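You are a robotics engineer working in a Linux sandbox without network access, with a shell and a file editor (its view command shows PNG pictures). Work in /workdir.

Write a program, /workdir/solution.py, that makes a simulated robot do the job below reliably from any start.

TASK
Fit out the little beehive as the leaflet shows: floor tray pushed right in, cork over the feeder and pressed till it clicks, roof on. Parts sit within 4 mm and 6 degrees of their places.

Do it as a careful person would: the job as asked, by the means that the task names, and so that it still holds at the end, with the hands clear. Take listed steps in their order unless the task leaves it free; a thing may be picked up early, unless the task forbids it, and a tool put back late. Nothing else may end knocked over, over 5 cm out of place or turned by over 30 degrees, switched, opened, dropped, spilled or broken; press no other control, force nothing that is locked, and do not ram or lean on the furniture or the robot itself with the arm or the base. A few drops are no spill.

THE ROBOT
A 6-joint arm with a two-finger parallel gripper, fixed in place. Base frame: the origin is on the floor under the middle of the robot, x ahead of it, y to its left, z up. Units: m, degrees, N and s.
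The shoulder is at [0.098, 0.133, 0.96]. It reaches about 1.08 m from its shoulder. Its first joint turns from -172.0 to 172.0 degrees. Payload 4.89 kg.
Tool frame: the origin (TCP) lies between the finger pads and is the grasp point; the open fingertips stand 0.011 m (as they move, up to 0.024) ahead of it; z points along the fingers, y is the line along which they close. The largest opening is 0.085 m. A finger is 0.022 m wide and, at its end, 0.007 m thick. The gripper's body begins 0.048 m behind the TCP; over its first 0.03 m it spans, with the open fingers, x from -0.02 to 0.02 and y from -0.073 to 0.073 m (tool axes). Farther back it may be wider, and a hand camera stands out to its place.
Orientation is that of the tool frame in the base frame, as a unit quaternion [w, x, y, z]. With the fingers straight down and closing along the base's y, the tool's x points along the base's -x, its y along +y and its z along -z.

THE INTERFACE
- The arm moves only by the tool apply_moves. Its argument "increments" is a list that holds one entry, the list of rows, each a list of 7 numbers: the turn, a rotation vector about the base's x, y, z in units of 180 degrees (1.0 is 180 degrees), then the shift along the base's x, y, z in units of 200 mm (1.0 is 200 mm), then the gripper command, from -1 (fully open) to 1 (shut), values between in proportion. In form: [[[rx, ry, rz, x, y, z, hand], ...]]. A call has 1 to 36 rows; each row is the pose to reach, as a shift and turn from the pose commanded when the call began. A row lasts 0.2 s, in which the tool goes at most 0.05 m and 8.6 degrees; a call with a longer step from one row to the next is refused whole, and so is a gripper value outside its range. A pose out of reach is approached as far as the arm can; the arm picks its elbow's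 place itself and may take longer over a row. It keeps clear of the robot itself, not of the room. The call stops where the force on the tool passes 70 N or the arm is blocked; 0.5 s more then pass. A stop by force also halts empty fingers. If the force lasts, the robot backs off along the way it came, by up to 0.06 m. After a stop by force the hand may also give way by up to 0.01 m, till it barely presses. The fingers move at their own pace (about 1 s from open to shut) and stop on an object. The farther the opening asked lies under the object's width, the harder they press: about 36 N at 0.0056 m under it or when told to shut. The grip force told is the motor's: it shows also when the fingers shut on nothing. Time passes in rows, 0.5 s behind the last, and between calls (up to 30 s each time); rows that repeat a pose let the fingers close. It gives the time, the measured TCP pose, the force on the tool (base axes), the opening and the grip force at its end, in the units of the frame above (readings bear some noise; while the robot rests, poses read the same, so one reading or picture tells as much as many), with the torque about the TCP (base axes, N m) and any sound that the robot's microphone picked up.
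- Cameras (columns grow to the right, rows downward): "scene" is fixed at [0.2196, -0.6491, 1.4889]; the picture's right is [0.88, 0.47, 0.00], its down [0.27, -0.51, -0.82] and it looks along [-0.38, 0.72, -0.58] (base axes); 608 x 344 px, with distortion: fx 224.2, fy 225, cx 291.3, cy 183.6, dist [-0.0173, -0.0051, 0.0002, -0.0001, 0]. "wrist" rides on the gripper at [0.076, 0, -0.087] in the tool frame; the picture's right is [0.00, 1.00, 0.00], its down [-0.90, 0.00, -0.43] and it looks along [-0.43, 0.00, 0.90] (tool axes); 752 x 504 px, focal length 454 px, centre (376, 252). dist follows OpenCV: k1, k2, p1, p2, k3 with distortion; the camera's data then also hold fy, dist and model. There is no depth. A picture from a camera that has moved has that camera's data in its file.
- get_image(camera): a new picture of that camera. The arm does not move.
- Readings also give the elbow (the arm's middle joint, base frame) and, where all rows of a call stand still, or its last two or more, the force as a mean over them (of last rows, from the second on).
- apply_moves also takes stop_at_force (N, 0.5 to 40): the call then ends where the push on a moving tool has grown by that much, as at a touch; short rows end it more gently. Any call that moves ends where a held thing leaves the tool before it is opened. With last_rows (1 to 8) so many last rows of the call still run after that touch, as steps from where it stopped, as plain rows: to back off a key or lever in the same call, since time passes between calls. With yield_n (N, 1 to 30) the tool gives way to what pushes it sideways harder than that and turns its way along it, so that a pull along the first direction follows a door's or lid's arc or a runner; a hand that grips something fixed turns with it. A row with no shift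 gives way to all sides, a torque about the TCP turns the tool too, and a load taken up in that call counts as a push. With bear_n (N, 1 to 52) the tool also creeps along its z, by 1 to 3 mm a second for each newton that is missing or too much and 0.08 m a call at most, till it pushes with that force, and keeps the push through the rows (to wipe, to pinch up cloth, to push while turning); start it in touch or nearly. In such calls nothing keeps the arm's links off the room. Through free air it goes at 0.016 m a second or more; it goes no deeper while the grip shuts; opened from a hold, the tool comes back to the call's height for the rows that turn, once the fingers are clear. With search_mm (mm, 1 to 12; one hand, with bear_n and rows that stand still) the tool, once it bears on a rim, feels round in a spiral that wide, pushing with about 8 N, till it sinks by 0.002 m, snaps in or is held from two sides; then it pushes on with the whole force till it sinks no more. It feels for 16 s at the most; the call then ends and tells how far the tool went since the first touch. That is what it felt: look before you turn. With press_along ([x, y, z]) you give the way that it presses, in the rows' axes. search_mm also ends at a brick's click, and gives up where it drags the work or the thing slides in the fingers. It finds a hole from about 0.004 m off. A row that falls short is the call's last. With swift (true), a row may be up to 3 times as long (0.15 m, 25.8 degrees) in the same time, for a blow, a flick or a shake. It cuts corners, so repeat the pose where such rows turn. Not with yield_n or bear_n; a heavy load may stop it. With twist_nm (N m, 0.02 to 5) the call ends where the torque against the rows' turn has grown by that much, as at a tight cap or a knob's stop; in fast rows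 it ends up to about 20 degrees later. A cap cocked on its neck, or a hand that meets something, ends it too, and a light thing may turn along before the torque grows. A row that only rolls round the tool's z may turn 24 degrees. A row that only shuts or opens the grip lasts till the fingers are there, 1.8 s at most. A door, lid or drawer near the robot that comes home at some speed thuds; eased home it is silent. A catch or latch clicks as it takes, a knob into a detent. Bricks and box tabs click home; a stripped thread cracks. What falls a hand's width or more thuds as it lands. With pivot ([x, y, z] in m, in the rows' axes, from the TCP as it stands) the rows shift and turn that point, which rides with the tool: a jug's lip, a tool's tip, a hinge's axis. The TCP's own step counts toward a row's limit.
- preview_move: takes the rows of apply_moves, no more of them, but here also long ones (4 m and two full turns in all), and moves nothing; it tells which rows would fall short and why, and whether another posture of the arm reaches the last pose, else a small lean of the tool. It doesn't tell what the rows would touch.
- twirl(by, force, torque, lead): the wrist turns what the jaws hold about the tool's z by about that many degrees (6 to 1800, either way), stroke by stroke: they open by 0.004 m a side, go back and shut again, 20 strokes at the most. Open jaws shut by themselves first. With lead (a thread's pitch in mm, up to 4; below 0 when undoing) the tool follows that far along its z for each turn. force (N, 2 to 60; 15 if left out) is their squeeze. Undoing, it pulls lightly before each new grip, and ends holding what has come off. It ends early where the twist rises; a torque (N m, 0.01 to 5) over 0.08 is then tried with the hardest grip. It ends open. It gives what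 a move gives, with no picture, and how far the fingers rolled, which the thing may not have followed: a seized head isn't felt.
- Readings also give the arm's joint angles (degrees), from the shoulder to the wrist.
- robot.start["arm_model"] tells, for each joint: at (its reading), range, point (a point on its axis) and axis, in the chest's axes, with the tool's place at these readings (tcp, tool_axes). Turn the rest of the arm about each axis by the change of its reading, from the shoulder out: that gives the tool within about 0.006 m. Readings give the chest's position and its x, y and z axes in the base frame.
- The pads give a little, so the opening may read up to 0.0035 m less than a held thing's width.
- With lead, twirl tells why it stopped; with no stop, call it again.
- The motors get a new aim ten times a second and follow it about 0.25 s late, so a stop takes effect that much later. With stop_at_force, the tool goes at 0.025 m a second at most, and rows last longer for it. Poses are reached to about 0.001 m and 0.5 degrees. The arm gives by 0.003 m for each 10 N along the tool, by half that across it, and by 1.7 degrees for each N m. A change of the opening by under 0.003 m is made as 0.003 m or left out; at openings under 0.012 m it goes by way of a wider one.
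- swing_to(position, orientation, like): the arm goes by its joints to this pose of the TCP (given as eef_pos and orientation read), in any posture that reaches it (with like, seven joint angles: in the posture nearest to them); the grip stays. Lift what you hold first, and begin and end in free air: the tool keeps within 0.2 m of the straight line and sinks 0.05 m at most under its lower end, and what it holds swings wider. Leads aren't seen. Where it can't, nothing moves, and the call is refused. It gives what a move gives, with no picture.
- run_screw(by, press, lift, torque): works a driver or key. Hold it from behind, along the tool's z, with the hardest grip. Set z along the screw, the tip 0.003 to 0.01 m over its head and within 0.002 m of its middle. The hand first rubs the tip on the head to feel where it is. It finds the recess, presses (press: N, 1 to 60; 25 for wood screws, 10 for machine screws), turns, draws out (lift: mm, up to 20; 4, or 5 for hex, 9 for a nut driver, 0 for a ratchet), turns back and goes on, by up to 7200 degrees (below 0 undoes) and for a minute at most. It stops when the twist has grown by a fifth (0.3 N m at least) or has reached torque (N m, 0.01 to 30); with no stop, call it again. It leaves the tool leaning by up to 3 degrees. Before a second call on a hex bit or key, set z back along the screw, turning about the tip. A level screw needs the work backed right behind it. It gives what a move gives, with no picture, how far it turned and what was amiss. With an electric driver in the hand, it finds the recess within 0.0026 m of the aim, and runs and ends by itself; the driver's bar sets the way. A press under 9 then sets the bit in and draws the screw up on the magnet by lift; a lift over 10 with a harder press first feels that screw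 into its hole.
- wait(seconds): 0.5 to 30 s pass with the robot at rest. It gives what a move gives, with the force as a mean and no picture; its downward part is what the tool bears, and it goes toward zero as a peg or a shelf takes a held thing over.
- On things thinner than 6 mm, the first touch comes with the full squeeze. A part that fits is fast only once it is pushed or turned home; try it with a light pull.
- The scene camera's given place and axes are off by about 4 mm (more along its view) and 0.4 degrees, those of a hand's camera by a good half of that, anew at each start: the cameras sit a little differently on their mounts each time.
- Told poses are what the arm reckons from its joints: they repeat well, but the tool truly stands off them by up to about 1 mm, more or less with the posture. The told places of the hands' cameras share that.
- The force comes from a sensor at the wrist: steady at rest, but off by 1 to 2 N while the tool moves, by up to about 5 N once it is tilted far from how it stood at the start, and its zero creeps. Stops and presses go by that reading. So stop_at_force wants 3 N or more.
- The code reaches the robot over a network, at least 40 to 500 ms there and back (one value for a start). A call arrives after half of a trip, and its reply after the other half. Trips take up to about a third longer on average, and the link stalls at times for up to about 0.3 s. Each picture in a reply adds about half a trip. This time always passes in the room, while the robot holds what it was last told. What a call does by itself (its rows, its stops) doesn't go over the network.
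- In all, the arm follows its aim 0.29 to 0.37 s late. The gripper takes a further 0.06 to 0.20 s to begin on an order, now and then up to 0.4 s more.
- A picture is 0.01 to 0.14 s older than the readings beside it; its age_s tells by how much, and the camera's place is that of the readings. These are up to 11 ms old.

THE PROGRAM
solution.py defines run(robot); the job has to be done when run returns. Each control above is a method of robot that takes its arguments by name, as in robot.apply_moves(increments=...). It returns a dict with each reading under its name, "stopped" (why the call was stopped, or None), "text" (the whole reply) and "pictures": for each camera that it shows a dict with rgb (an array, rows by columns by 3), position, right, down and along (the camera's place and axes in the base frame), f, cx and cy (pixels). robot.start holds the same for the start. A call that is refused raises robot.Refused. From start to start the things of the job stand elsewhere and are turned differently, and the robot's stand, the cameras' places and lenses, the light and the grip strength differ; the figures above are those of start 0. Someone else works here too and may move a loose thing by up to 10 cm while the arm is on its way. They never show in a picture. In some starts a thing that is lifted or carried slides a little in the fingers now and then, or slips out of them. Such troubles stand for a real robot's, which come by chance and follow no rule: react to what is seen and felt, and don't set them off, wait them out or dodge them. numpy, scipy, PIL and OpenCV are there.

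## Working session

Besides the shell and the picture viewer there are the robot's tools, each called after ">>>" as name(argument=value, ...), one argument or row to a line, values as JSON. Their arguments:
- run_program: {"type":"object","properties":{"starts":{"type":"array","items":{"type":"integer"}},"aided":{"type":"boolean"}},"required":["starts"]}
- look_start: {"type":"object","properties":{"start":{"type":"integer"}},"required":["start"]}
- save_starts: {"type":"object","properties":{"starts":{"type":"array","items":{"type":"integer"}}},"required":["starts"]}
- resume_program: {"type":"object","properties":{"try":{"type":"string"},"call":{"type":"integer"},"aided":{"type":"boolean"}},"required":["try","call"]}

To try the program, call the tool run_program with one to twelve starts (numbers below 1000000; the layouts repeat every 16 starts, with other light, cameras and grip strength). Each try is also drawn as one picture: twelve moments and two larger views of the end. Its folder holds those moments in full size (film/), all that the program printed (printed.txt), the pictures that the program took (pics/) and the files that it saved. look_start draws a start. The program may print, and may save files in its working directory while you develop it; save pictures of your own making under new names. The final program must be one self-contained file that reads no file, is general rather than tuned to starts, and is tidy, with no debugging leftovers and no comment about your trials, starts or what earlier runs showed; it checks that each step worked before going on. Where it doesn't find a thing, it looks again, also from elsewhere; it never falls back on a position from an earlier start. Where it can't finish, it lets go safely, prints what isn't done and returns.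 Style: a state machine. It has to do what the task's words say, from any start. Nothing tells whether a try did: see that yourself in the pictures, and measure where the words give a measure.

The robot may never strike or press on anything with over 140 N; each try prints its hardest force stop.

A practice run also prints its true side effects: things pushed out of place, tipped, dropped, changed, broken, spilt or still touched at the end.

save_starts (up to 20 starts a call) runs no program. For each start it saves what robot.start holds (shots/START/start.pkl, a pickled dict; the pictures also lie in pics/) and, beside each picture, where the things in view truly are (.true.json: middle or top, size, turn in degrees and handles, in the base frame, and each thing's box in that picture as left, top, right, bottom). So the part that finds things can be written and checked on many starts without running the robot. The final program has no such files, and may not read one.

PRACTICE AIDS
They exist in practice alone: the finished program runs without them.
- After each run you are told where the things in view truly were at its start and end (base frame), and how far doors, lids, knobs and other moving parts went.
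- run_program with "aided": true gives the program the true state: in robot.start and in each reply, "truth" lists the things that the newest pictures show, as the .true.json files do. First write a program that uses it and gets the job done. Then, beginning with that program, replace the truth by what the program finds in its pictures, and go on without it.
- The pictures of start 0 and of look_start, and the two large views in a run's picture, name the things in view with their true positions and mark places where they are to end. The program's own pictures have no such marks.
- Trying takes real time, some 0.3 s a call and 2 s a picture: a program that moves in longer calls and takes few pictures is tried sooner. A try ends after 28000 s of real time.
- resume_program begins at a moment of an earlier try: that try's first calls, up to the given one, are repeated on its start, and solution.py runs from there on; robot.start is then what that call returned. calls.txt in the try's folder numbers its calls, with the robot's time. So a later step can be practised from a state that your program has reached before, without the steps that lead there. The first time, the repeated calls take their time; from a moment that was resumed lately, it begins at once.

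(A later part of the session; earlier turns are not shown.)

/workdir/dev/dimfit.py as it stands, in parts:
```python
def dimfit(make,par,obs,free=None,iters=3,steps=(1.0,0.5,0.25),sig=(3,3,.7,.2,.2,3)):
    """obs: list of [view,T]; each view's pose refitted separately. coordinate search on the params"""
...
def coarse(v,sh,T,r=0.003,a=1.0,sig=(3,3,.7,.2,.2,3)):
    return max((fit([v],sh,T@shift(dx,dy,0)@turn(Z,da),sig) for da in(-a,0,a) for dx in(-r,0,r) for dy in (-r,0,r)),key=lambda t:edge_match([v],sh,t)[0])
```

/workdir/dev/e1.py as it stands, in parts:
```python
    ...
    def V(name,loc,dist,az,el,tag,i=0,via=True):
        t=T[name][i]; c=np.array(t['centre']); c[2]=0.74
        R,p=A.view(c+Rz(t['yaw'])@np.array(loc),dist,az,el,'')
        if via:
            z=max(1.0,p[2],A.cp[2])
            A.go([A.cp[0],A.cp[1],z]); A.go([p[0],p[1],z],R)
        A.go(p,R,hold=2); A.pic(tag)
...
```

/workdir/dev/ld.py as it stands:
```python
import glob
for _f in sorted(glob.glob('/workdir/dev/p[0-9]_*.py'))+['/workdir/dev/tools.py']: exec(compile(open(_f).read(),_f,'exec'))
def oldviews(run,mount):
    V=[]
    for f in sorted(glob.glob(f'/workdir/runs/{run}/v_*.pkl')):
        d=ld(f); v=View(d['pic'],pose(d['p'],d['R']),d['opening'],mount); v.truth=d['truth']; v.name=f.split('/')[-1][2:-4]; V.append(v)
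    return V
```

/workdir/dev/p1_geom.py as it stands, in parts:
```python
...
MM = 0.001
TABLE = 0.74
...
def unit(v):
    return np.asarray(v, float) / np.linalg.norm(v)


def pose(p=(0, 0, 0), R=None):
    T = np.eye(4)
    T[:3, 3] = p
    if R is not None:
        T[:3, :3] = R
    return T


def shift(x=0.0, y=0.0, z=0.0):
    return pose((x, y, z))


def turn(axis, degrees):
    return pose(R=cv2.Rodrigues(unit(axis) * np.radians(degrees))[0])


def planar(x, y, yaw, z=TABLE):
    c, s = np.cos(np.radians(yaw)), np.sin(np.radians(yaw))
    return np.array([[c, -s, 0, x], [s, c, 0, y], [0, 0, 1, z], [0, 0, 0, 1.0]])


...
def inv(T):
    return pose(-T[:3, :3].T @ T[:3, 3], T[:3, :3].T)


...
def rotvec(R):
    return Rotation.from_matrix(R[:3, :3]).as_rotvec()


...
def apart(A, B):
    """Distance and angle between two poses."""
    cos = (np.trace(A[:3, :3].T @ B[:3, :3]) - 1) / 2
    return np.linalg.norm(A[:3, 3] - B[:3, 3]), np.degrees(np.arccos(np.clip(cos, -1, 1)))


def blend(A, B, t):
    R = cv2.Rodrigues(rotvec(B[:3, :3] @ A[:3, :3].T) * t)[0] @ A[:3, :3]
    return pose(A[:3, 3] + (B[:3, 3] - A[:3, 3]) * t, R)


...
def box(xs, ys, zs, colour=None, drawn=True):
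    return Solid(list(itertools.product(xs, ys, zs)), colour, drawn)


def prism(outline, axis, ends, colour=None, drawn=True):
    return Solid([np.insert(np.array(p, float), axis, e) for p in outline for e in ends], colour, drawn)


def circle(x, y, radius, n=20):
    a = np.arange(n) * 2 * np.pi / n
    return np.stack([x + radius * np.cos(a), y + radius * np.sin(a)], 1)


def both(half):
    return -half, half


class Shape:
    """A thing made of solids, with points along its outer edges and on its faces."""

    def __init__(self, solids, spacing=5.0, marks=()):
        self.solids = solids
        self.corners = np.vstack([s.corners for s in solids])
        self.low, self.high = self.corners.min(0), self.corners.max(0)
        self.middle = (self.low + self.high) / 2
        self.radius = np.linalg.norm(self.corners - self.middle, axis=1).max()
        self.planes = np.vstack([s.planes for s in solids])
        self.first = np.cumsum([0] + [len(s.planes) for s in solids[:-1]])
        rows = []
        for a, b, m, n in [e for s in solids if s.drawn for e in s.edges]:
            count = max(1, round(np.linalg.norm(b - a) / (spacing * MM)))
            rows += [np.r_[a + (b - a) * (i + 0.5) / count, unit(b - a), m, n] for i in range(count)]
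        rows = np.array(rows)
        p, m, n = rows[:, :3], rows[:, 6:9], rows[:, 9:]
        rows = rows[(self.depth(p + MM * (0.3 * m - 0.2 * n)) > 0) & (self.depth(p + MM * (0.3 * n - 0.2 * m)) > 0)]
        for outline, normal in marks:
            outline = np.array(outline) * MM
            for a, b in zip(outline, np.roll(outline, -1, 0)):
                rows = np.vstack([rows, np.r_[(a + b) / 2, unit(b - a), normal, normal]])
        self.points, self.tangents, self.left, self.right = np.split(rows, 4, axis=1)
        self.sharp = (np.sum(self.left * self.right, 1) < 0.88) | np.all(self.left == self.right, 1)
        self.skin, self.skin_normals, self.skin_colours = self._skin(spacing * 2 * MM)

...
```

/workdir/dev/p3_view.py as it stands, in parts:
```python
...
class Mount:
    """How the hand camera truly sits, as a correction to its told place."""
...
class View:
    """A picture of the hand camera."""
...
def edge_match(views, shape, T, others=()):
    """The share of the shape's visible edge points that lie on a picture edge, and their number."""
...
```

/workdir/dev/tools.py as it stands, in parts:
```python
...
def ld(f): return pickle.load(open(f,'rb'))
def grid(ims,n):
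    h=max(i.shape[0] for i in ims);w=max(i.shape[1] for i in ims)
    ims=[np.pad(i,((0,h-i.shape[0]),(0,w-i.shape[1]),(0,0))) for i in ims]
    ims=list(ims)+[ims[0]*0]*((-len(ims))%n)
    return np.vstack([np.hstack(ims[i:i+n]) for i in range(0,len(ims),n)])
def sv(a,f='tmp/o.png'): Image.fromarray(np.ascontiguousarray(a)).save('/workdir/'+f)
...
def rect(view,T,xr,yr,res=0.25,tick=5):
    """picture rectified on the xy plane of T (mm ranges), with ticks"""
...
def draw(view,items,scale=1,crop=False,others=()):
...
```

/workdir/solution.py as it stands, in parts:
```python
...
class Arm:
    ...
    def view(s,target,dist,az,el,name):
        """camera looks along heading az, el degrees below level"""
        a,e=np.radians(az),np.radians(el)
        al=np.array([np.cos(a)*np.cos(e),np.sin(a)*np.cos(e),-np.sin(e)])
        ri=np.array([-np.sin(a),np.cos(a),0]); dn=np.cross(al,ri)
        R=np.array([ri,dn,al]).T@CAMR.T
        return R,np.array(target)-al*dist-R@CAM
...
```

View /workdir/tmp/o.png

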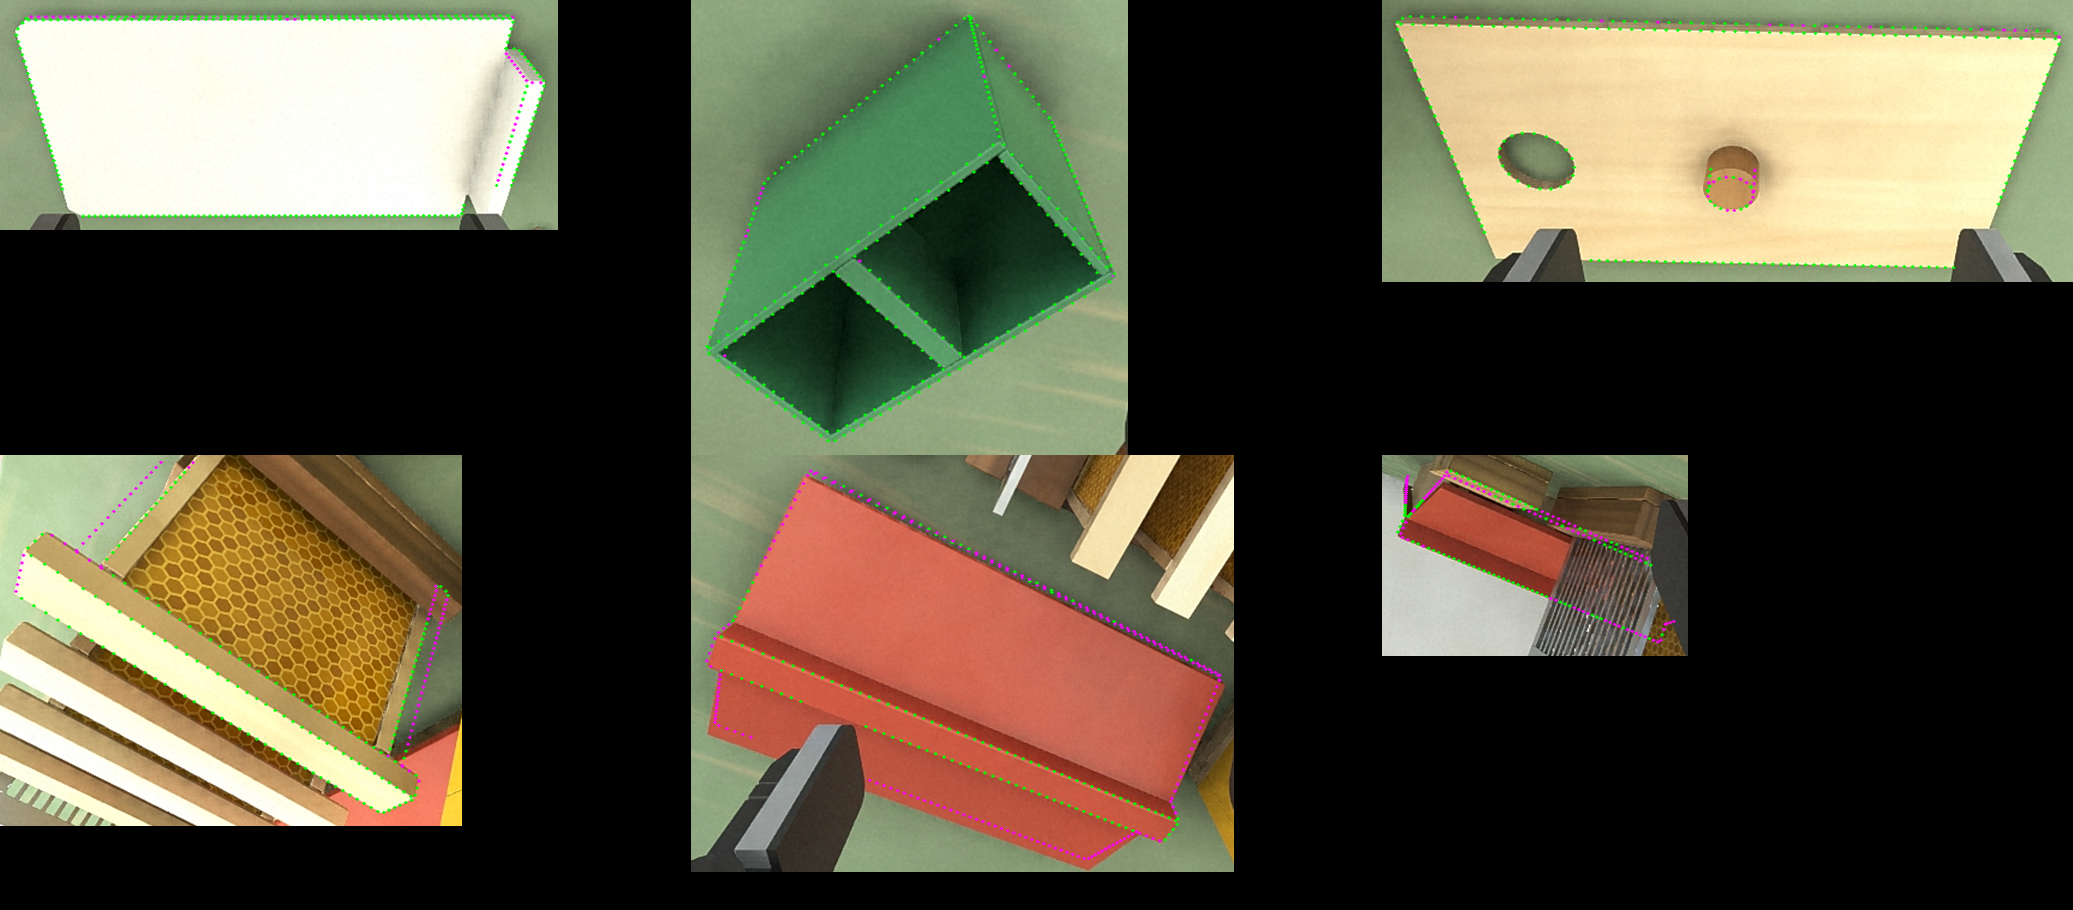

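```bash
cd /workdir; cat > tmp/c.py <<'E'
exec(open('/workdir/dev/ld.py').read()); exec(open('/workdir/dev/dimfit.py').read())
m=Mount(); V=oldviews('005_start1',m)
m.error,T=ld('tmp/cal5.pkl'); Ts=ld('tmp/Ts5.pkl')
ims=[]
def show(sh,obs,sc=1.5):
    for v,T in obs: ims.append(draw(v,[(sh,T)],sc,True))
def frame(a=9,b=61,tb=9,w=8,s=47,st=6):
    return Shape([box(both(a),both(b),(100-tb,100)),box(both(w),(-s,-s+st),(0,100-tb)),box(both(w),(s-st,s),(0,100-tb)),box(both(w-3),both(s-st),(0,100-tb),drawn=False)],3)
obs=[[V[i],coarse(V[i],frame(),planar(*xy,-43,0.748))] for i,xy in ((19,(.75,.067)),(18,(.811,.01)),(18,(.842,-.018)),(17,(.811,.01)),(17,(.842,-.018)),(22,(.75,.067)))]
p,sh=dimfit(frame,dict(a=9,b=61,tb=9,w=8,s=47,st=6),obs,sig=(3,3,.7,.2,2,3)); show(sh,obs[-1:],1.0)
def roof(a=138,b=88,ez=28,t=4,rz=62,rw=9,ra=138,h=76):
    return Shape([prism([(-b,ez),(-b+1.6,ez-t),(b-1.6,ez-t),(b,ez),(0,rz)],0,both(a)),box(both(ra),both(rw),(50,h))],5)
T0=planar(0.972,0.12,-44); obs=[[V[i],fit([V[i]],roof(),T0,(1,1,.3,.1,.1,.5))] for i in (18,20,21)]
p,sh=dimfit(roof,dict(a=138,b=88,ez=28,t=4,rz=62,rw=9,ra=138,h=76),obs,sig=(1,1,.3,.1,.1,.5)); show(sh,obs[-1:],0.9)
def excl(t=2,b=55.5,h=111,tb=12,sb=6):
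    return Shape([box(both(t),both(b),(h-tb,h)),box(both(t),(-b,-b+sb),(0,h-tb)),box(both(t),(b-sb,b),(0,h-tb))],3)
T0=planar(0.874,-0.048,-43,0.803)
obs=[[V[i],max((fit([V[i]],excl(),T0@turn(Y,a)@shift(dx,0,-0.0555),(2,2,.5,.2,2,1)) for a in (-2,2) for dx in(-.001,0,.001)),key=lambda t:edge_match([V[i]],excl(),t)[0])] for i in (17,18,20)]
p,sh=dimfit(excl,dict(t=2,b=55.5,h=111,tb=12,sb=6),obs,sig=(2,2,.5,.2,2,1)); show(sh,obs[-1:],1.3); print(inv(T0)@obs[-1][1])
def cork(r=20,z0=7,h=19,rs=14):
    return Shape([prism(circle(0,0,r,24),2,(z0,h)),prism(circle(0,0,rs,24),2,(0,z0))],2)
obs=[[V[i],coarse(V[i],cork(),planar(1.065,-0.104,0))] for i in (18,21,26)]
p,sh=dimfit(cork,dict(r=20,z0=7,h=19,rs=14),obs); show(sh,obs[-1:],4)
def gate(t=3,l=26,lw=5,z0=54,z1=69):
    return Shape([box(both(30),(-t,0),(8,72)),box((-30,-21),(-t,0),(0,8)),box((21,30),(-t,0),(0,8)),box(both(lw),(-l,-t),(z0,z1))],2)
T0=planar(0.957,-0.17,42,0.745)@turn(X,67)@shift(0,0.013,-0.036)
obs=[[V[i],coarse(V[i],gate(),T0,0.002,2,(3,3,3,3,1,3))] for i in (23,24,26,25)]
p,sh=dimfit(gate,dict(t=3,l=26,lw=5,z0=54,z1=69),obs,sig=(3,3,3,3,1,3)); show(sh,obs[-2:],2.5)
def hd(gx=-53.3,go=36.5,gi=31.3,gl=26.5,gh=67,g1=4.5,g2=7.5,lx=50,ly=98,lz=20):
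    S=[box(both(122),(-68,-62),(26,146)),box(both(122),both(68),(0,26)),box((gx-lx,gx+lx),(-ly,-68),(lz,26))]
    for s in(-1,1): S+=[box((gx+s*gi,gx+s*go),(-68-g1,-68),(26,gh)),box((gx+s*gl,gx+s*go),(-68-g2,-68-g1),(26,gh))]
    return Shape(S,3)
obs=[[V[i],Ts[i]] for i in (6,7,8,10)]
p,sh=dimfit(hd,dict(gx=-53.3,go=36.5,gi=31.3,gl=26.5,gh=67,g1=4.5,g2=7.5,lx=50,ly=98,lz=20),obs,sig=(1,1,1,.2,.2,.3))
FR=pose(R=np.array([X,Z,-Y]).T)
ims.append(rect(V[6],obs[0][1]@shift(0,0,0.067),(-100,-5),(-85,-60),1/6)); ims.append(rect(V[7],obs[1][1]@shift(0,0,0.067),(-100,-5),(-85,-60),1/6))
ims[-2]=np.vstack(ims[-2:]); ims.pop()
ims.append(rect(V[8],obs[2][1]@shift(0,0,0.067),(-100,-5),(-95,-50),1/6))
sv(grid(ims,3))
E
time python3 tmp/c.py
```

```text
0.824 {'a': 9, 'b': 59.75, 'tb': 8.0, 'w': 8, 's': 47, 'st': 5.75}
0.812 {'a': 138, 'b': 87.75, 'ez': 30.5, 't': 6.75, 'rz': 61.75, 'rw': 9.5, 'ra': 137.5, 'h': 75.75}
0.858 {'t': 2, 'b': 55.5, 'h': 111, 'tb': 14.0, 'sb': 6}
[[ 0.9993 -0.0042  0.0359 -0.0021]
 [ 0.0043  1.     -0.0015  0.0013]
 [-0.0359  0.0016  0.9994 -0.0554]
 [ 0.      0.      0.      1.    ]]
0.89 {'r': 20, 'z0': 7, 'h': 19, 'rs': 16.75}
0.826 {'t': 3, 'l': 26, 'lw': 4.25, 'z0': 54, 'z1': 72.0}
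0.811 {'gx': -53.3, 'go': 36.0, 'gi': 30.8, 'gl': 26.0, 'gh': 65.75, 'g1': 5.25, 'g2': 7.5, 'lx': 49.75, 'ly': 98.25, 'lz': 20.0}
real	0m25.469s
user	0m25.435s
sys	0m0.191s
```

View /workdir/tmp/o.png

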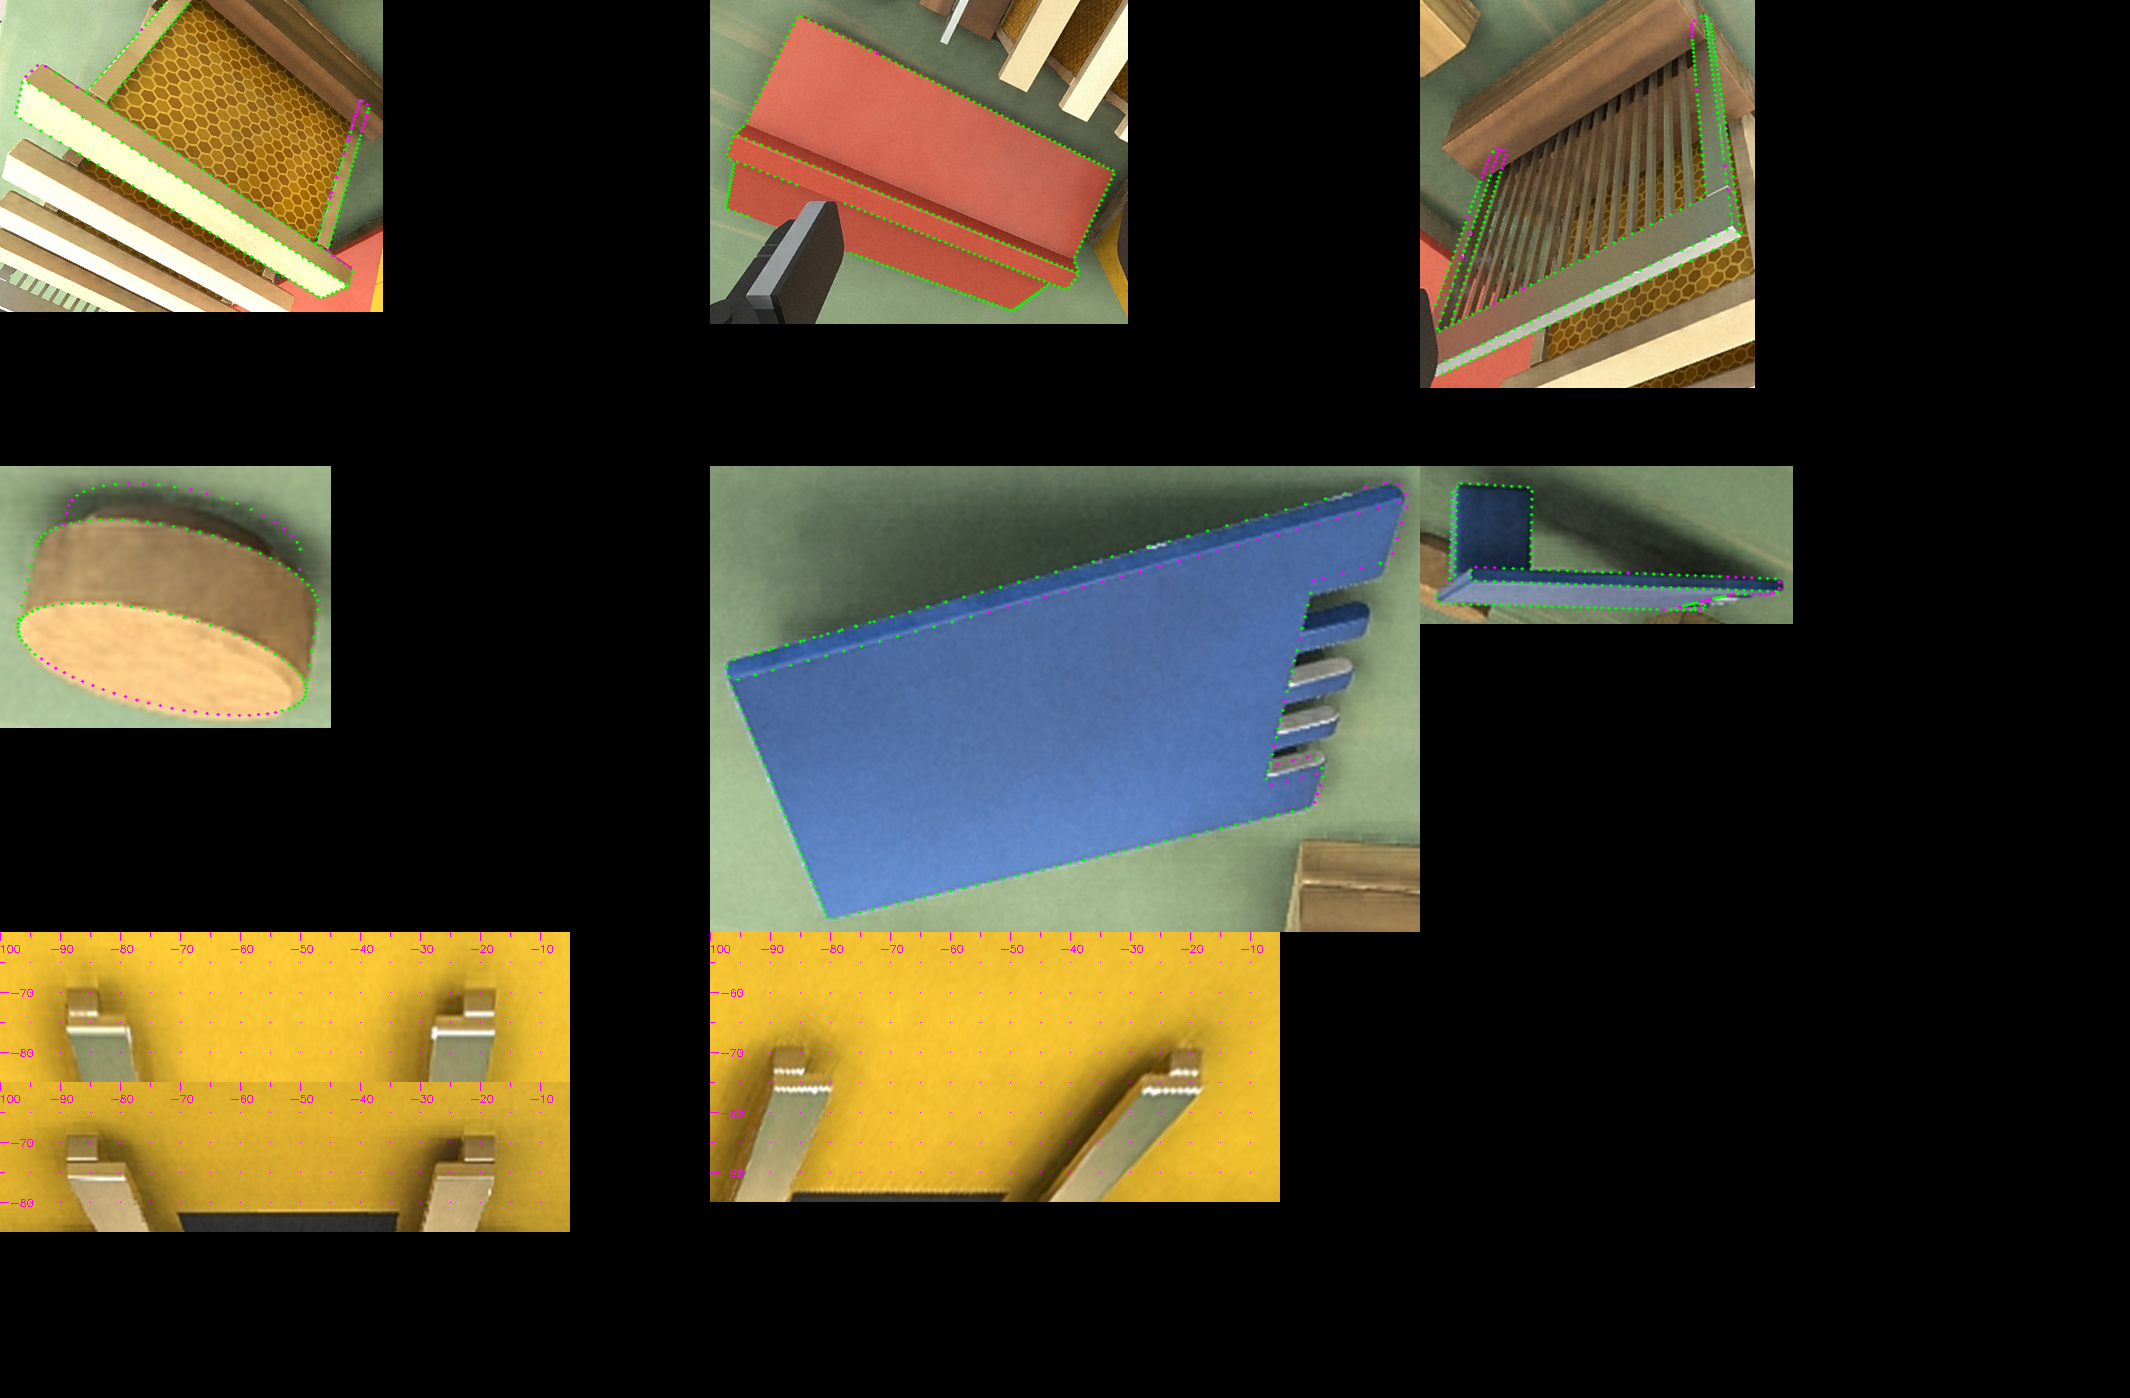

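```bash
cd /workdir; cat > tmp/c.py <<'E'
exec(open('/workdir/dev/ld.py').read()); exec(open('/workdir/dev/dimfit.py').read())
m=Mount(); V=oldviews('005_start1',m)
m.error,T=ld('tmp/cal5.pkl'); Ts=ld('tmp/Ts5.pkl')
ims=[]
def hv(c0=-106.8,pitch=35.7,wb=8,wt=6,zt=140,zc=135,zr=127,gx=44.6,gg=2.7,rt=4,rd=7,yi=56,xi=110,fl=27):
    S=[box(both(122),(-68,-62),(0,146)),box(both(122),(62,68),(0,146)),box((-122,-116),both(62),(0,146)),box((116,122),both(62),(0,146)),
       box(both(116),(-62,-yi),(0,zr)),box(both(116),(yi,62),(0,zr)),box((-116,-xi),both(yi),(0,zr)),box((xi,116),both(yi),(0,zr)),box(both(xi),both(yi),(0,fl),drawn=False)]
    for s in(-1,1):
        for i in (1,2,3):
            c=c0+i*pitch
            S.append(prism([(c-wb,zr),(c+wb,zr),(c+wb,zc),(c+wt,zt),(c-wt,zt),(c-wb,zc)],1,(s*yi,s*62)))
        for q in (-1,1): S.append(box((gx+q*gg,gx+q*(gg+rt)),(s*yi,s*(yi-rd)),(fl,120)))
    return Shape(S,2.5)
obs=[[V[i],T] for i in (2,3,4,5)]
p,sh=dimfit(hv,dict(c0=-106.8,pitch=35.7,wb=8,wt=6,zt=140,zc=135,zr=127,gx=44.6,gg=2.7,rt=4,rd=7,yi=56,xi=110),obs,sig=(.5,.5,.5,.05,.05,.1),steps=(0.5,0.25))
ims.append(rect(V[4],obs[2][1]@shift(0,0,0.140),(-10,125),(45,70),1/5)); ims.append(rect(V[4],obs[2][1]@shift(0,0,0.140),(-10,125),(-70,-45),1/5)); ims.append(rect(V[5],obs[3][1]@shift(0,0,0.140),(-125,10),(-70,-45),1/5)); ims.append(rect(V[4],obs[2][1]@shift(0,0,0.124),(-10,125),(-65,-40),1/5))
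ims=[np.vstack(ims)]
FR=pose(R=np.array([X,Z,-Y]).T)
ims.append(np.vstack([rect(V[18],planar(0.812,0.01,-43)@shift(0,-0.055,0)@FR,(-112,112),(-3,45),1/3.2),rect(V[17],planar(0.958,-0.074,45)@shift(0,0,0.026),(-35,189),(-40,40),1/3.2)]))
v=V[13]
for s in (1,-1):
    # finger: side face plane x=+11 and inner face
    a=rect(v,v.tool@shift(0.011,0,0)@pose(R=np.array([Y,Z,X]).T),sorted((s*35,s*80)),(-50,20),1/6)
    b=rect(v,v.tool@shift(0,s*0.0426,0)@pose(R=np.array([X,Z,-Y]).T),(-22,22),(-50,20),1/6)
    ims.append(np.hstack([a,b]))
sv(grid(ims,2))
E
time python3 tmp/c.py
```

```text
0.866 {'c0': -106.55, 'pitch': 35.7, 'wb': 8, 'wt': 6.5, 'zt': 139.0, 'zc': 136.0, 'zr': 127.5, 'gx': 45.1, 'gg': 2.7, 'rt': 4, 'rd': 7.5, 'yi': 56, 'xi': 109.75}
real	0m32.073s
user	1m0.097s
sys	0m1.201s
```

View /workdir/tmp/o.png

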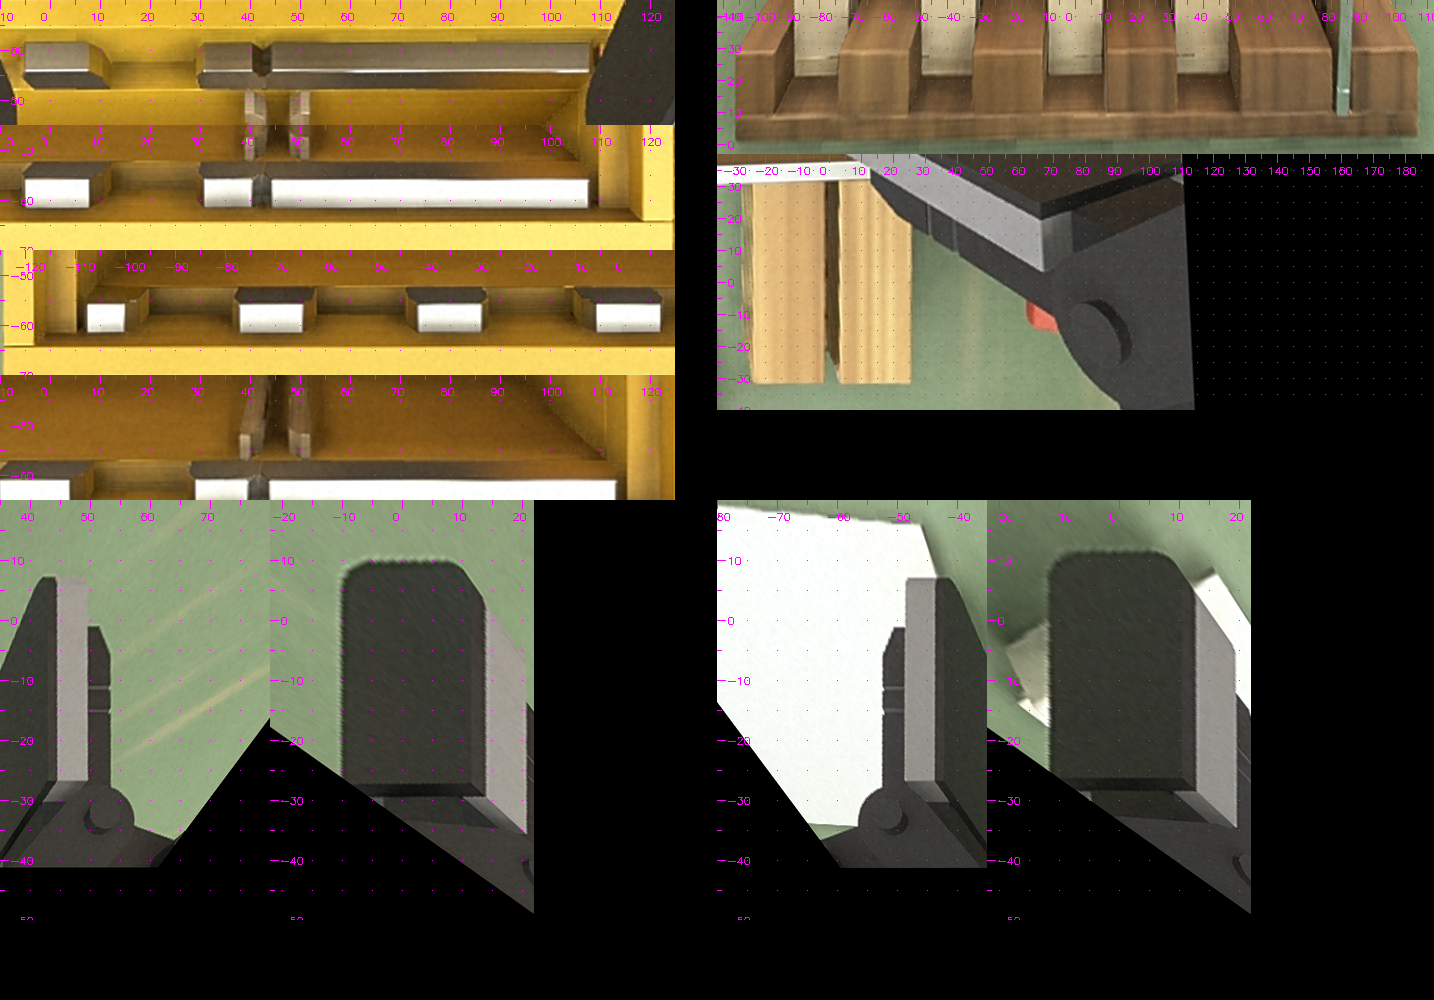

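```bash
cd /workdir
cat > dev/p2_parts.py <<'E'


# ---------------------------------------------------------------- the parts (mm, origin under the middle)

FRAME_SLOTS = (-88.7, -53.0, -17.3, 18.4)
GROOVE, FEEDER_BAY, ENTRANCE, FEED_HOLE = 45.0, 80.9, -53.2, 81.0
RACK_SLOTS, RACK_SHEET = (-85, -43, -1, 41), 85
RIM, LEDGE, FLOOR, BOARD_REST = 146, 127, 26, 140


def hive_shape():
    solids = [box(both(122), both(68), (0, 8), "wood"), box(both(122), both(68), (18, FLOOR), "wood"),
              box((-105, 122), both(56), (8, 18), drawn=False),
              box((ENTRANCE - 50, ENTRANCE + 50), (-98, -68), (20, FLOOR), "wood")]
    for s in (-1, 1):
        solids += [box(both(122), (56 * s, 68 * s), (8, 18), "wood"),
                   box(both(122), (62 * s, 68 * s), (FLOOR, RIM), "yellow"),
                   box((116 * s, 122 * s), both(62), (FLOOR, RIM), "yellow"),
                   box(both(116), (56 * s, 62 * s), (FLOOR, LEDGE), "yellow", drawn=False),
                   box((110 * s, 116 * s), both(56), (FLOOR, LEDGE), "yellow", drawn=False),
                   box((ENTRANCE + 30.8 * s, ENTRANCE + 36 * s), (-73, -68), (FLOOR, 66)),
                   box((ENTRANCE + 26 * s, ENTRANCE + 36 * s), (-76, -73), (FLOOR, 66))]
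        for x in FRAME_SLOTS[:3]:
            solids.append(box((x + 11.3, x + 24.4), (56 * s, 62 * s), (LEDGE, 139.5)))
        solids.append(box((30, 107.5), (56 * s, 62 * s), (LEDGE, 139.5)))
    marks = [(np.insert(circle(56.5, 77.5, r), 1, -68, axis=1), -Y) for r in (24, 11.3)]
    for normal, ends in ((-Y, [(-122, -68), (122, -68)]), (Y, [(-122, 68), (122, 68)]),
                         (-X, [(-122, -68), (-122, 68)]), (X, [(122, -68), (122, 68)])):
        marks.append((np.c_[np.linspace(*ends, 24), np.full(24, FLOOR)], normal))
    return Shape(solids, 5, marks)


def rack_shape():
    blocks = ((-107.5, -95), (-75, -53), (-33, -11), (9, 31), (51, 81.5), (88.5, 107.5))
    return Shape([box(both(107.5), both(55), (0, 8), "brown")] + [box(b, both(55), (8, 28), "brown") for b in blocks], 6)


HIVE = hive_shape()
RACK = rack_shape()
TRAY = Shape([prism([(-98.5, -55), (100, -55), (105, -50), (105, 50), (100, 55), (-98.5, 55)], 2, (0, 3), "white"),
              box((-104.8, -98.5), both(40), (0, 28), "white")], 4)
GATE = Shape([box(both(30), (-3, 0), (8, 72), "blue"), box(both(4), (-26, -3), (54, 72), "blue")]
             + [box(xs, (-3, 0), (0, 8), "blue") for xs in ((-30, -20), (20, 30))], 2.5)
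EXCLUDER = Shape([box(both(2), both(55.5), (97, 111)), box(both(2), both(49.5), (0, 6)),
                  box(both(2), (-55.5, -49.5), (0, 97)), box(both(2), (49.5, 55.5), (0, 97))], 3)
FEEDER = Shape([box((24.5 * s, 27.5 * s), both(54.5), (0, 104), "green") for s in (-1, 1)]
               + [box(both(24.5), (51.5 * s, 54.5 * s), (0, 104), "green") for s in (-1, 1)]
               + [box(both(24.5), both(4), (3, 104), "green"), box(both(24.5), both(51.5), (0, 3), drawn=False)], 4)
FRAME = Shape([box(both(9), both(60), (92, 100), "wood"), box(both(8), both(41), (0, 6), "wood"),
               box(both(8), (-47, -41), (0, 92), "wood"), box(both(8), (41, 47), (0, 92), "wood"),
               box(both(5), both(41), (6, 92), "yellow", drawn=False)], 3)
BOARD = Shape([box(both(115), both(61), (0, 6), "wood"), prism(circle(0, 0, 10, 16), 2, (6, 22))], 4,
              [(np.c_[circle(FEED_HOLE, 0, 15, 32), np.full(32, 6)], Z)])
CORK = Shape([prism(circle(0, 0, 20, 32), 2, (7, 19), "cork"), prism(circle(0, 0, 14), 2, (0, 7), drawn=False)], 3)
ROOF = Shape([prism([(-88, 30), (-86.5, 25), (86.5, 25), (88, 30), (0, 62)], 0, both(138), "red"),
              box(both(138), both(9), (50, 76), "red"), box(both(130), both(76), (0, 25), drawn=False)], 5)
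STAND = Shape([box((2.5 * s, 25 * s), both(32), (0, 26), "wood") for s in (-1, 1)]
              + [box(both(2.5), both(32), (0, 6), drawn=False)], 4)


# ---------------------------------------------------------------- the hand

WIDEST = 0.085
CAMERA = pose((0.076, 0, -0.087), np.array([[0, 1, 0], [-0.9035, 0, -0.4286], [-0.4286, 0, 0.9035]]).T)


def tip_ahead(opening):
    """How far the fingertips stand ahead of the TCP."""
    return 0.011 + np.sqrt(0.0575 ** 2 - (opening / 2 - 0.0055) ** 2) - 0.044


def finger_outlines(opening):
    """Corners of convex pieces that cover the fingers, in the tool frame."""
    y, z = opening / 2 / MM, tip_ahead(opening) / MM
    pieces = []
    for s in (-1, 1):
        pad = ((0, 0), (7, -2), (0, -38), (11, -14), (11, -38))
        link = ((2, -38), (14, -38), (30, -52), (30, -62), (2, -62))
        pieces += [[(x, s * (y + d), z + e) for x in both(11) for d, e in pad],
                   [(x, s * (y + d), z + e) for x in both(13) for d, e in link],
                   [(x, s * a, e) for x in both(19) for a, e in ((y + 2, z - 46), (y + 14, z - 46), (6, -75), (25, -75))]]
    return [np.array(p) * MM for p in pieces]


def pad_shape(opening):
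    """The edges of the finger pads, in the tool frame."""
    y, z = opening / 2 / MM, tip_ahead(opening) / MM
    lines = []
    for s in (-1, 1):
        lines += [((11, s * (y + 1.3), z - 36), (11, s * (y + 1.3), z - 7), X),
                  ((11, s * (y + 6.5), z - 36), (11, s * (y + 6.5), z - 7), X),
                  ((11, s * (y + 2), z - 37.5), (11, s * (y + 6), z - 37.5), X),
                  ((-11, s * y, z - 33), (-11, s * y, z - 7), -s * Y),
                  ((-5, s * y, z), (5, s * y, z), -s * Y)]
    marks = [(np.linspace(a, b, 2 + int(np.linalg.norm(np.subtract(a, b)) / 1.2)), n) for a, b, n in lines]
    return Shape([box(both(1), both(1), (-60, -58))], 5, marks)


def hand_spheres(opening):
    """Spheres (x, y, z, radius) that fill the hand and its camera, in the tool frame; the fingers' come first."""
    y, z = opening / 2 / MM, tip_ahead(opening) / MM
    rows = []
    for s in (-1, 1):
        rows += [(x, s * (y + 3.7), z - d, 3.7) for x in (-7.5, 0, 7.5) for d in (3.5, 10)]
        rows += [(x, s * (y + 5.5), z - d, 5.5) for x in (-5.5, 5.5) for d in (17, 25, 33)]
    for s in (-1, 1):
        rows += [(x, s * (y + 10), z - 44, 8) for x in (-11, 0, 11)]
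        rows += [(x, s * (y + 22), z - 60, 10) for x in (-5, 5)]
        rows += [(0, s * (y / 2 + 34), -74, 17), (0, s * (y / 2 + 8), -64, 19), (0, s * 26, -90, 24)]
    rows += [(0, 0, -68, 20), (0, 0, -95, 33), (0, 0, -125, 39), (0, 0, -160, 42), (0, 0, -195, 42),
             (82, 0, -100, 33), (48, 0, -120, 20)]
    return np.array(rows) * MM


FINGER_SPHERES = 24
E
python3 - <<'E'
import re
s=open('/workdir/dev/p1_geom.py').read()
s=s.replace('''        for outline, normal in marks:
            outline = np.array(outline) * MM
            for a, b in zip(outline, np.roll(outline, -1, 0)):
                rows = np.vstack([rows, np.r_[(a + b) / 2, unit(b - a), normal, normal]])
''','''        for line, normal in marks:
            line = np.array(line) * MM
            rows = np.vstack([rows] + [np.r_[(a + b) / 2, unit(b - a), normal, normal] for a, b in zip(line, line[1:])])
''').replace('''"""A thing made of solids, with points along its outer edges and on its faces."""''','''"""A thing made of solids and of marks drawn on them, with points along its outer edges and on its faces."""''')
open('/workdir/dev/p1_geom.py','w').write(s)
E
cat > dev/p4_arm.py <<'E'


# ---------------------------------------------------------------- the arm

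class Kinematics:
    """The arm's joints for tool poses and back, in the elbow-up posture. Angles are in degrees."""

    UPPER, FORE, SIDE, WRIST, HAND = 0.425, 0.392, 0.134, 0.1, 0.242

    def __init__(self, start):
        model = start["arm_model"]
        self.shoulder = np.array(start["chest position"]) + model["point"][0]
        limits = np.delete(np.array(model["range"], float), 2, axis=0)
        self.low = np.maximum(limits[:, 0] + 4, [-120, -60, 13, -60, 18, -180])
        self.high = np.minimum(limits[:, 1] - 4, [120, 110, 152, 215, 162, 180])

    def joints(self, poses):
        """Joint angles for a stack of poses; NaN where one is out of reach."""
        poses = np.asarray(poses).reshape(-1, 4, 4)
        ahead, across = poses[:, :3, 2], poses[:, :3, 0]
        w = poses[:, :3, 3] - self.HAND * ahead - self.shoulder
        with np.errstate(invalid="ignore"):
            base = np.arctan2(w[:, 1], w[:, 0]) - np.arcsin(self.SIDE / np.hypot(w[:, 0], w[:, 1]))
            out = np.stack([np.cos(base), np.sin(base), 0 * base], 1)
            swing = np.arccos(np.clip(np.sum(ahead * np.cross(Z, out), 1), -1, 1))
            pitch = np.arctan2(-ahead[:, 2], np.sum(ahead * out, 1))
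            offset = out * np.sin(pitch)[:, None] + Z * np.cos(pitch)[:, None]
            r, h = np.sum(w * out, 1) - self.WRIST * np.sin(pitch), w[:, 2] - self.WRIST * np.cos(pitch)
            elbow = np.arccos((r * r + h * h - self.UPPER ** 2 - self.FORE ** 2) / (2 * self.UPPER * self.FORE))
            lift = np.arctan2(r, h) - np.arctan2(self.FORE * np.sin(elbow), self.UPPER + self.FORE * np.cos(elbow))
            roll = np.arctan2(np.sum(np.cross(-offset, across) * ahead, 1), np.sum(-offset * across, 1))
            q = np.degrees(np.stack([base, lift, elbow, lift + elbow + np.pi / 2 - pitch, swing, roll], 1))
            q[~((q >= self.low) & (q <= self.high)).all(1)] = np.nan
        return q

    def reaches(self, poses):
        """Whether the arm can pass through these poses one after the other."""
        q = self.joints(poses)
        return not np.isnan(q).any() and (len(q) < 2 or np.abs(np.diff(q, axis=0)).max() < 40)

    def links(self, q):
        """Elbow, end of the forearm, the two wrist points and the tool's poses for a stack of joint angles."""
        base, lift, elbow, bend, swing, roll = np.radians(np.atleast_2d(q)).T
        out = np.stack([np.cos(base), np.sin(base), 0 * base], 1)
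        side = np.cross(Z, out)

        def leaning(angle):
            return out * np.sin(angle)[:, None] + Z * np.cos(angle)[:, None]

        pitch = lift + elbow + np.pi / 2 - bend
        knee = self.shoulder + self.UPPER * leaning(lift)
        fore = knee + self.FORE * leaning(lift + elbow)
        first = fore + self.SIDE * side
        second = first + self.WRIST * leaning(pitch)
        ahead = leaning(pitch + np.pi / 2) * np.sin(swing)[:, None] + side * np.cos(swing)[:, None]
        across = -leaning(pitch) * np.cos(roll)[:, None] - np.cross(ahead, leaning(pitch)) * np.sin(roll)[:, None]
        poses = np.tile(np.eye(4), (len(base), 1, 1))
        poses[:, :3] = np.stack([across, np.cross(ahead, across), ahead, second + self.HAND * ahead], 2)
        return knee, fore, first, second, poses

    def spheres(self, q):
        """Spheres (x, y, z, radius) along the forearm and the wrist, for a stack of joint angles."""
        knee, fore, first, second, _ = self.links(q)
        runs = ((knee, fore, (0.3, 0.45, 0.6, 0.72, 0.84, 0.94)), (fore, first, (-0.1, 0.25, 0.6, 0.95)),
                (first, second, (0.3, 0.65, 1.05)))
        centres = np.stack([a + (b - a) * t for a, b, ts in runs for t in ts], 1)
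        return np.concatenate([centres, np.full(centres.shape[:2] + (1,), 0.046)], 2)


def straight(A, B, step=0.012, degrees=5.0):
    """Poses along the straight way from A to B, both included."""
    distance, angle = apart(A, B)
    return [blend(A, B, t) for t in np.linspace(0, 1, 2 + int(max(distance / step, angle / degrees)))]


def pointing(heading, lean=0.0, roll=0.0):
    """A tool pose that points down, leaning toward the heading; without roll, the camera stands behind it."""
    return turn(Z, heading) @ turn(Y, 180 - lean) @ turn(Z, roll)


def viewing(target, distance, heading, pitch):
    """The tool pose from which the camera looks at the target along this heading, so many degrees below level."""
    camera = shift(*target) @ turn(Z, heading) @ turn(Y, 90 + pitch) @ turn(Z, 90) @ shift(z=-distance)
    u, _, vt = np.linalg.svd(CAMERA[:3, :3])
    return camera @ inv(pose(CAMERA[:3, 3], u @ vt))


class Arm:
    """Moves the robot and keeps its latest readings."""

    def __init__(self, robot):
        self.robot, self.mount = robot, Mount()
        self.kinematics = Kinematics(robot.start)
        self.grip, self.sounds = -1.0, []
        self.read(robot.start)

    def read(self, reply):
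        self.reply = reply
        w, *xyz = reply["orientation"]
        self.tool = pose(reply["eef_pos"], Rotation.from_quat([*xyz, w]).as_matrix())
        self.opening = float(np.clip(reply["opening"], 0, WIDEST + MM))
        self.force = np.array(reply.get("mean force", reply["force"]), float)
        return reply

    def run(self, poses, **options):
        """Goes through the poses, one a row; tells why it was stopped, or None."""
        for first in range(0, len(poses), 36):
            start = self.tool if first == 0 else poses[first - 1]
            rows = [[*(rotvec(T[:3, :3] @ start[:3, :3].T) / np.pi), *((T[:3, 3] - start[:3, 3]) / 0.2), self.grip]
                    for T in poses[first:first + 36]]
            reply = self.read(self.robot.apply_moves(increments=[np.array(rows, float).tolist()], **options))
            if reply["stopped"]:
                return reply["stopped"]
        return None

    def follow(self, way, speed=0.2, spin=38.0, rest=1, **options):
        """Goes along a way of poses at about this speed (m/s and degrees/s), easing in and out."""
        way = [self.tool] + list(way)
        costs = [max(d / speed, a / spin) + 1e-9 for d, a in map(apart, way, way[1:])]
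        times = np.r_[0, np.cumsum(costs)]
        count = int(np.ceil(times[-1] / 0.2)) + (speed > 0.06)
        pace = np.minimum(1, np.minimum(np.arange(count) + 1, count - np.arange(count)) / (2.0 if speed > 0.06 else 1.0))
        poses = []
        for t in np.cumsum(pace) / pace.sum() * times[-1]:
            i = min(np.searchsorted(times, t, "right") - 1, len(costs) - 1)
            poses.append(blend(way[i], way[i + 1], (t - times[i]) / costs[i]))
        return self.run(poses + poses[-1:] * rest, **options)

    def settle(self, target):
        """Takes out what is left of the error in reaching a pose in free air."""
        for _ in range(3):
            distance, angle = apart(self.tool, target)
            if distance < 0.2 * MM and angle < 0.1:
                break
            self.follow([target], speed=0.05, spin=15)

    def open_to(self, opening):
        self.grip = float(np.clip(1 - 2 * opening / WIDEST, -1, 1))
        self.run([self.tool])

    def picture(self):
        reply = self.read(self.robot.get_image(camera="wrist"))
        return View(reply["pictures"]["wrist"], self.tool, self.opening, self.mount)
E
cat > dev/e2.py <<'E'

import pickle
def keep(view,name,arm,n=[0]):
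    pickle.dump(dict(pic=arm.reply['pictures']['wrist'],truth=arm.reply.get('truth'),p=view.tool[:3,3],R=view.tool[:3,:3],opening=view.opening,q=arm.reply['joint angles']),open(f'v_{n[0]:02d}_{name}.pkl','wb')); n[0]+=1
def jgo(A,T):
    K=A.kinematics; q0,q1=K.joints([A.tool,T]); assert not np.isnan(q1).any()
    A.follow(K.links(np.linspace(q0,q1,30))[-1])
def run(robot):
    A=Arm(robot); K=A.kinematics
    for b,r in ((-16,0.78),(8,0.80),(8,0.52),(32,0.62),(54,0.66),(72,0.52)):
        t=K.shoulder*[1,1,0]+[r*np.cos(np.radians(b)),r*np.sin(np.radians(b)),TABLE]
        T=viewing(t,0.51,b,72); jgo(A,T); v=A.picture(); keep(v,'s',A)
        e=inv(T)@A.tool
        print(np.round(np.r_[e[:3,3]*1000,np.degrees(rotvec(e))],2), np.round((K.links(np.delete(A.reply['joint angles'],2))[-1][0]-A.tool)[:3,3]*1000,1))
E
cat > dev/build.sh <<'E'
#!/bin/bash
cd /workdir; cat dev/p[0-9]_*.py "$@" > solution.py; python3 -m py_compile solution.py && wc -l solution.py
E
chmod +x dev/build.sh; dev/build.sh dev/e2.py; cat > tmp/c.py <<'E'
exec(open('/workdir/dev/ld.py').read())
st=ld('shots/0/start.pkl'); K=Kinematics(st)
T=pose([0.7796, 0.3695, 1.0503],Rotation.from_quat([-0.372, 0.902, 0.084,0.2]).as_matrix()); q=K.joints(T); print(q, K.links(q)[-1][0]-T)
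for b,r in ((-16,0.78),(8,0.80),(8,0.52),(32,0.62),(54,0.66),(72,0.52)):
    t=K.shoulder*[1,1,0]+[r*np.cos(np.radians(b)),r*np.sin(np.radians(b)),TABLE]
    T=viewing(t,0.51,b,72); print(T[:3,3],K.joints(T),(T@CAMERA)[:3,2])
E
time python3 tmp/c.py
```

```text
635 solution.py
[[ 13.7892  31.9137  71.1244 124.8024  77.2445 -28.573 ]] [[ 0.  0.  0.  0.]
 [ 0.  0.  0. -0.]
 [-0. -0.  0.  0.]
 [ 0.  0.  0.  0.]]
[ 0.72   -0.1894  1.129 ] [[-26.761   30.856   50.8319  74.4376  91.374  -10.674 ]] [ 0.297  -0.0852 -0.9511]
[0.7597 0.0982 1.129 ] [[ -2.4659  34.5033  45.0188  72.265   91.3368 -10.3812]] [ 0.306   0.043  -0.9511]
[0.4824 0.0593 1.129 ] [[ -9.0246  -7.248   97.3095  83.0029  92.1549 -16.8917]] [ 0.306   0.043  -0.9511]
[0.5066 0.279  1.129 ] [[ 18.0968   6.7728  83.3247  82.9328  91.7683 -13.7925]] [ 0.2621  0.1638 -0.9511]
[0.393  0.4583 1.129 ] [[ 41.0441  12.4053  76.6682  81.8807  91.65   -12.8522]] [ 0.1816  0.25   -0.9511]
[0.1918 0.4056 1.129 ] [[ 54.9754  -7.248   97.3095  83.0029  92.1549 -16.8917]] [ 0.0955  0.2939 -0.9511]
real	0m0.764s
user	0m0.837s
sys	0m0.092s
```

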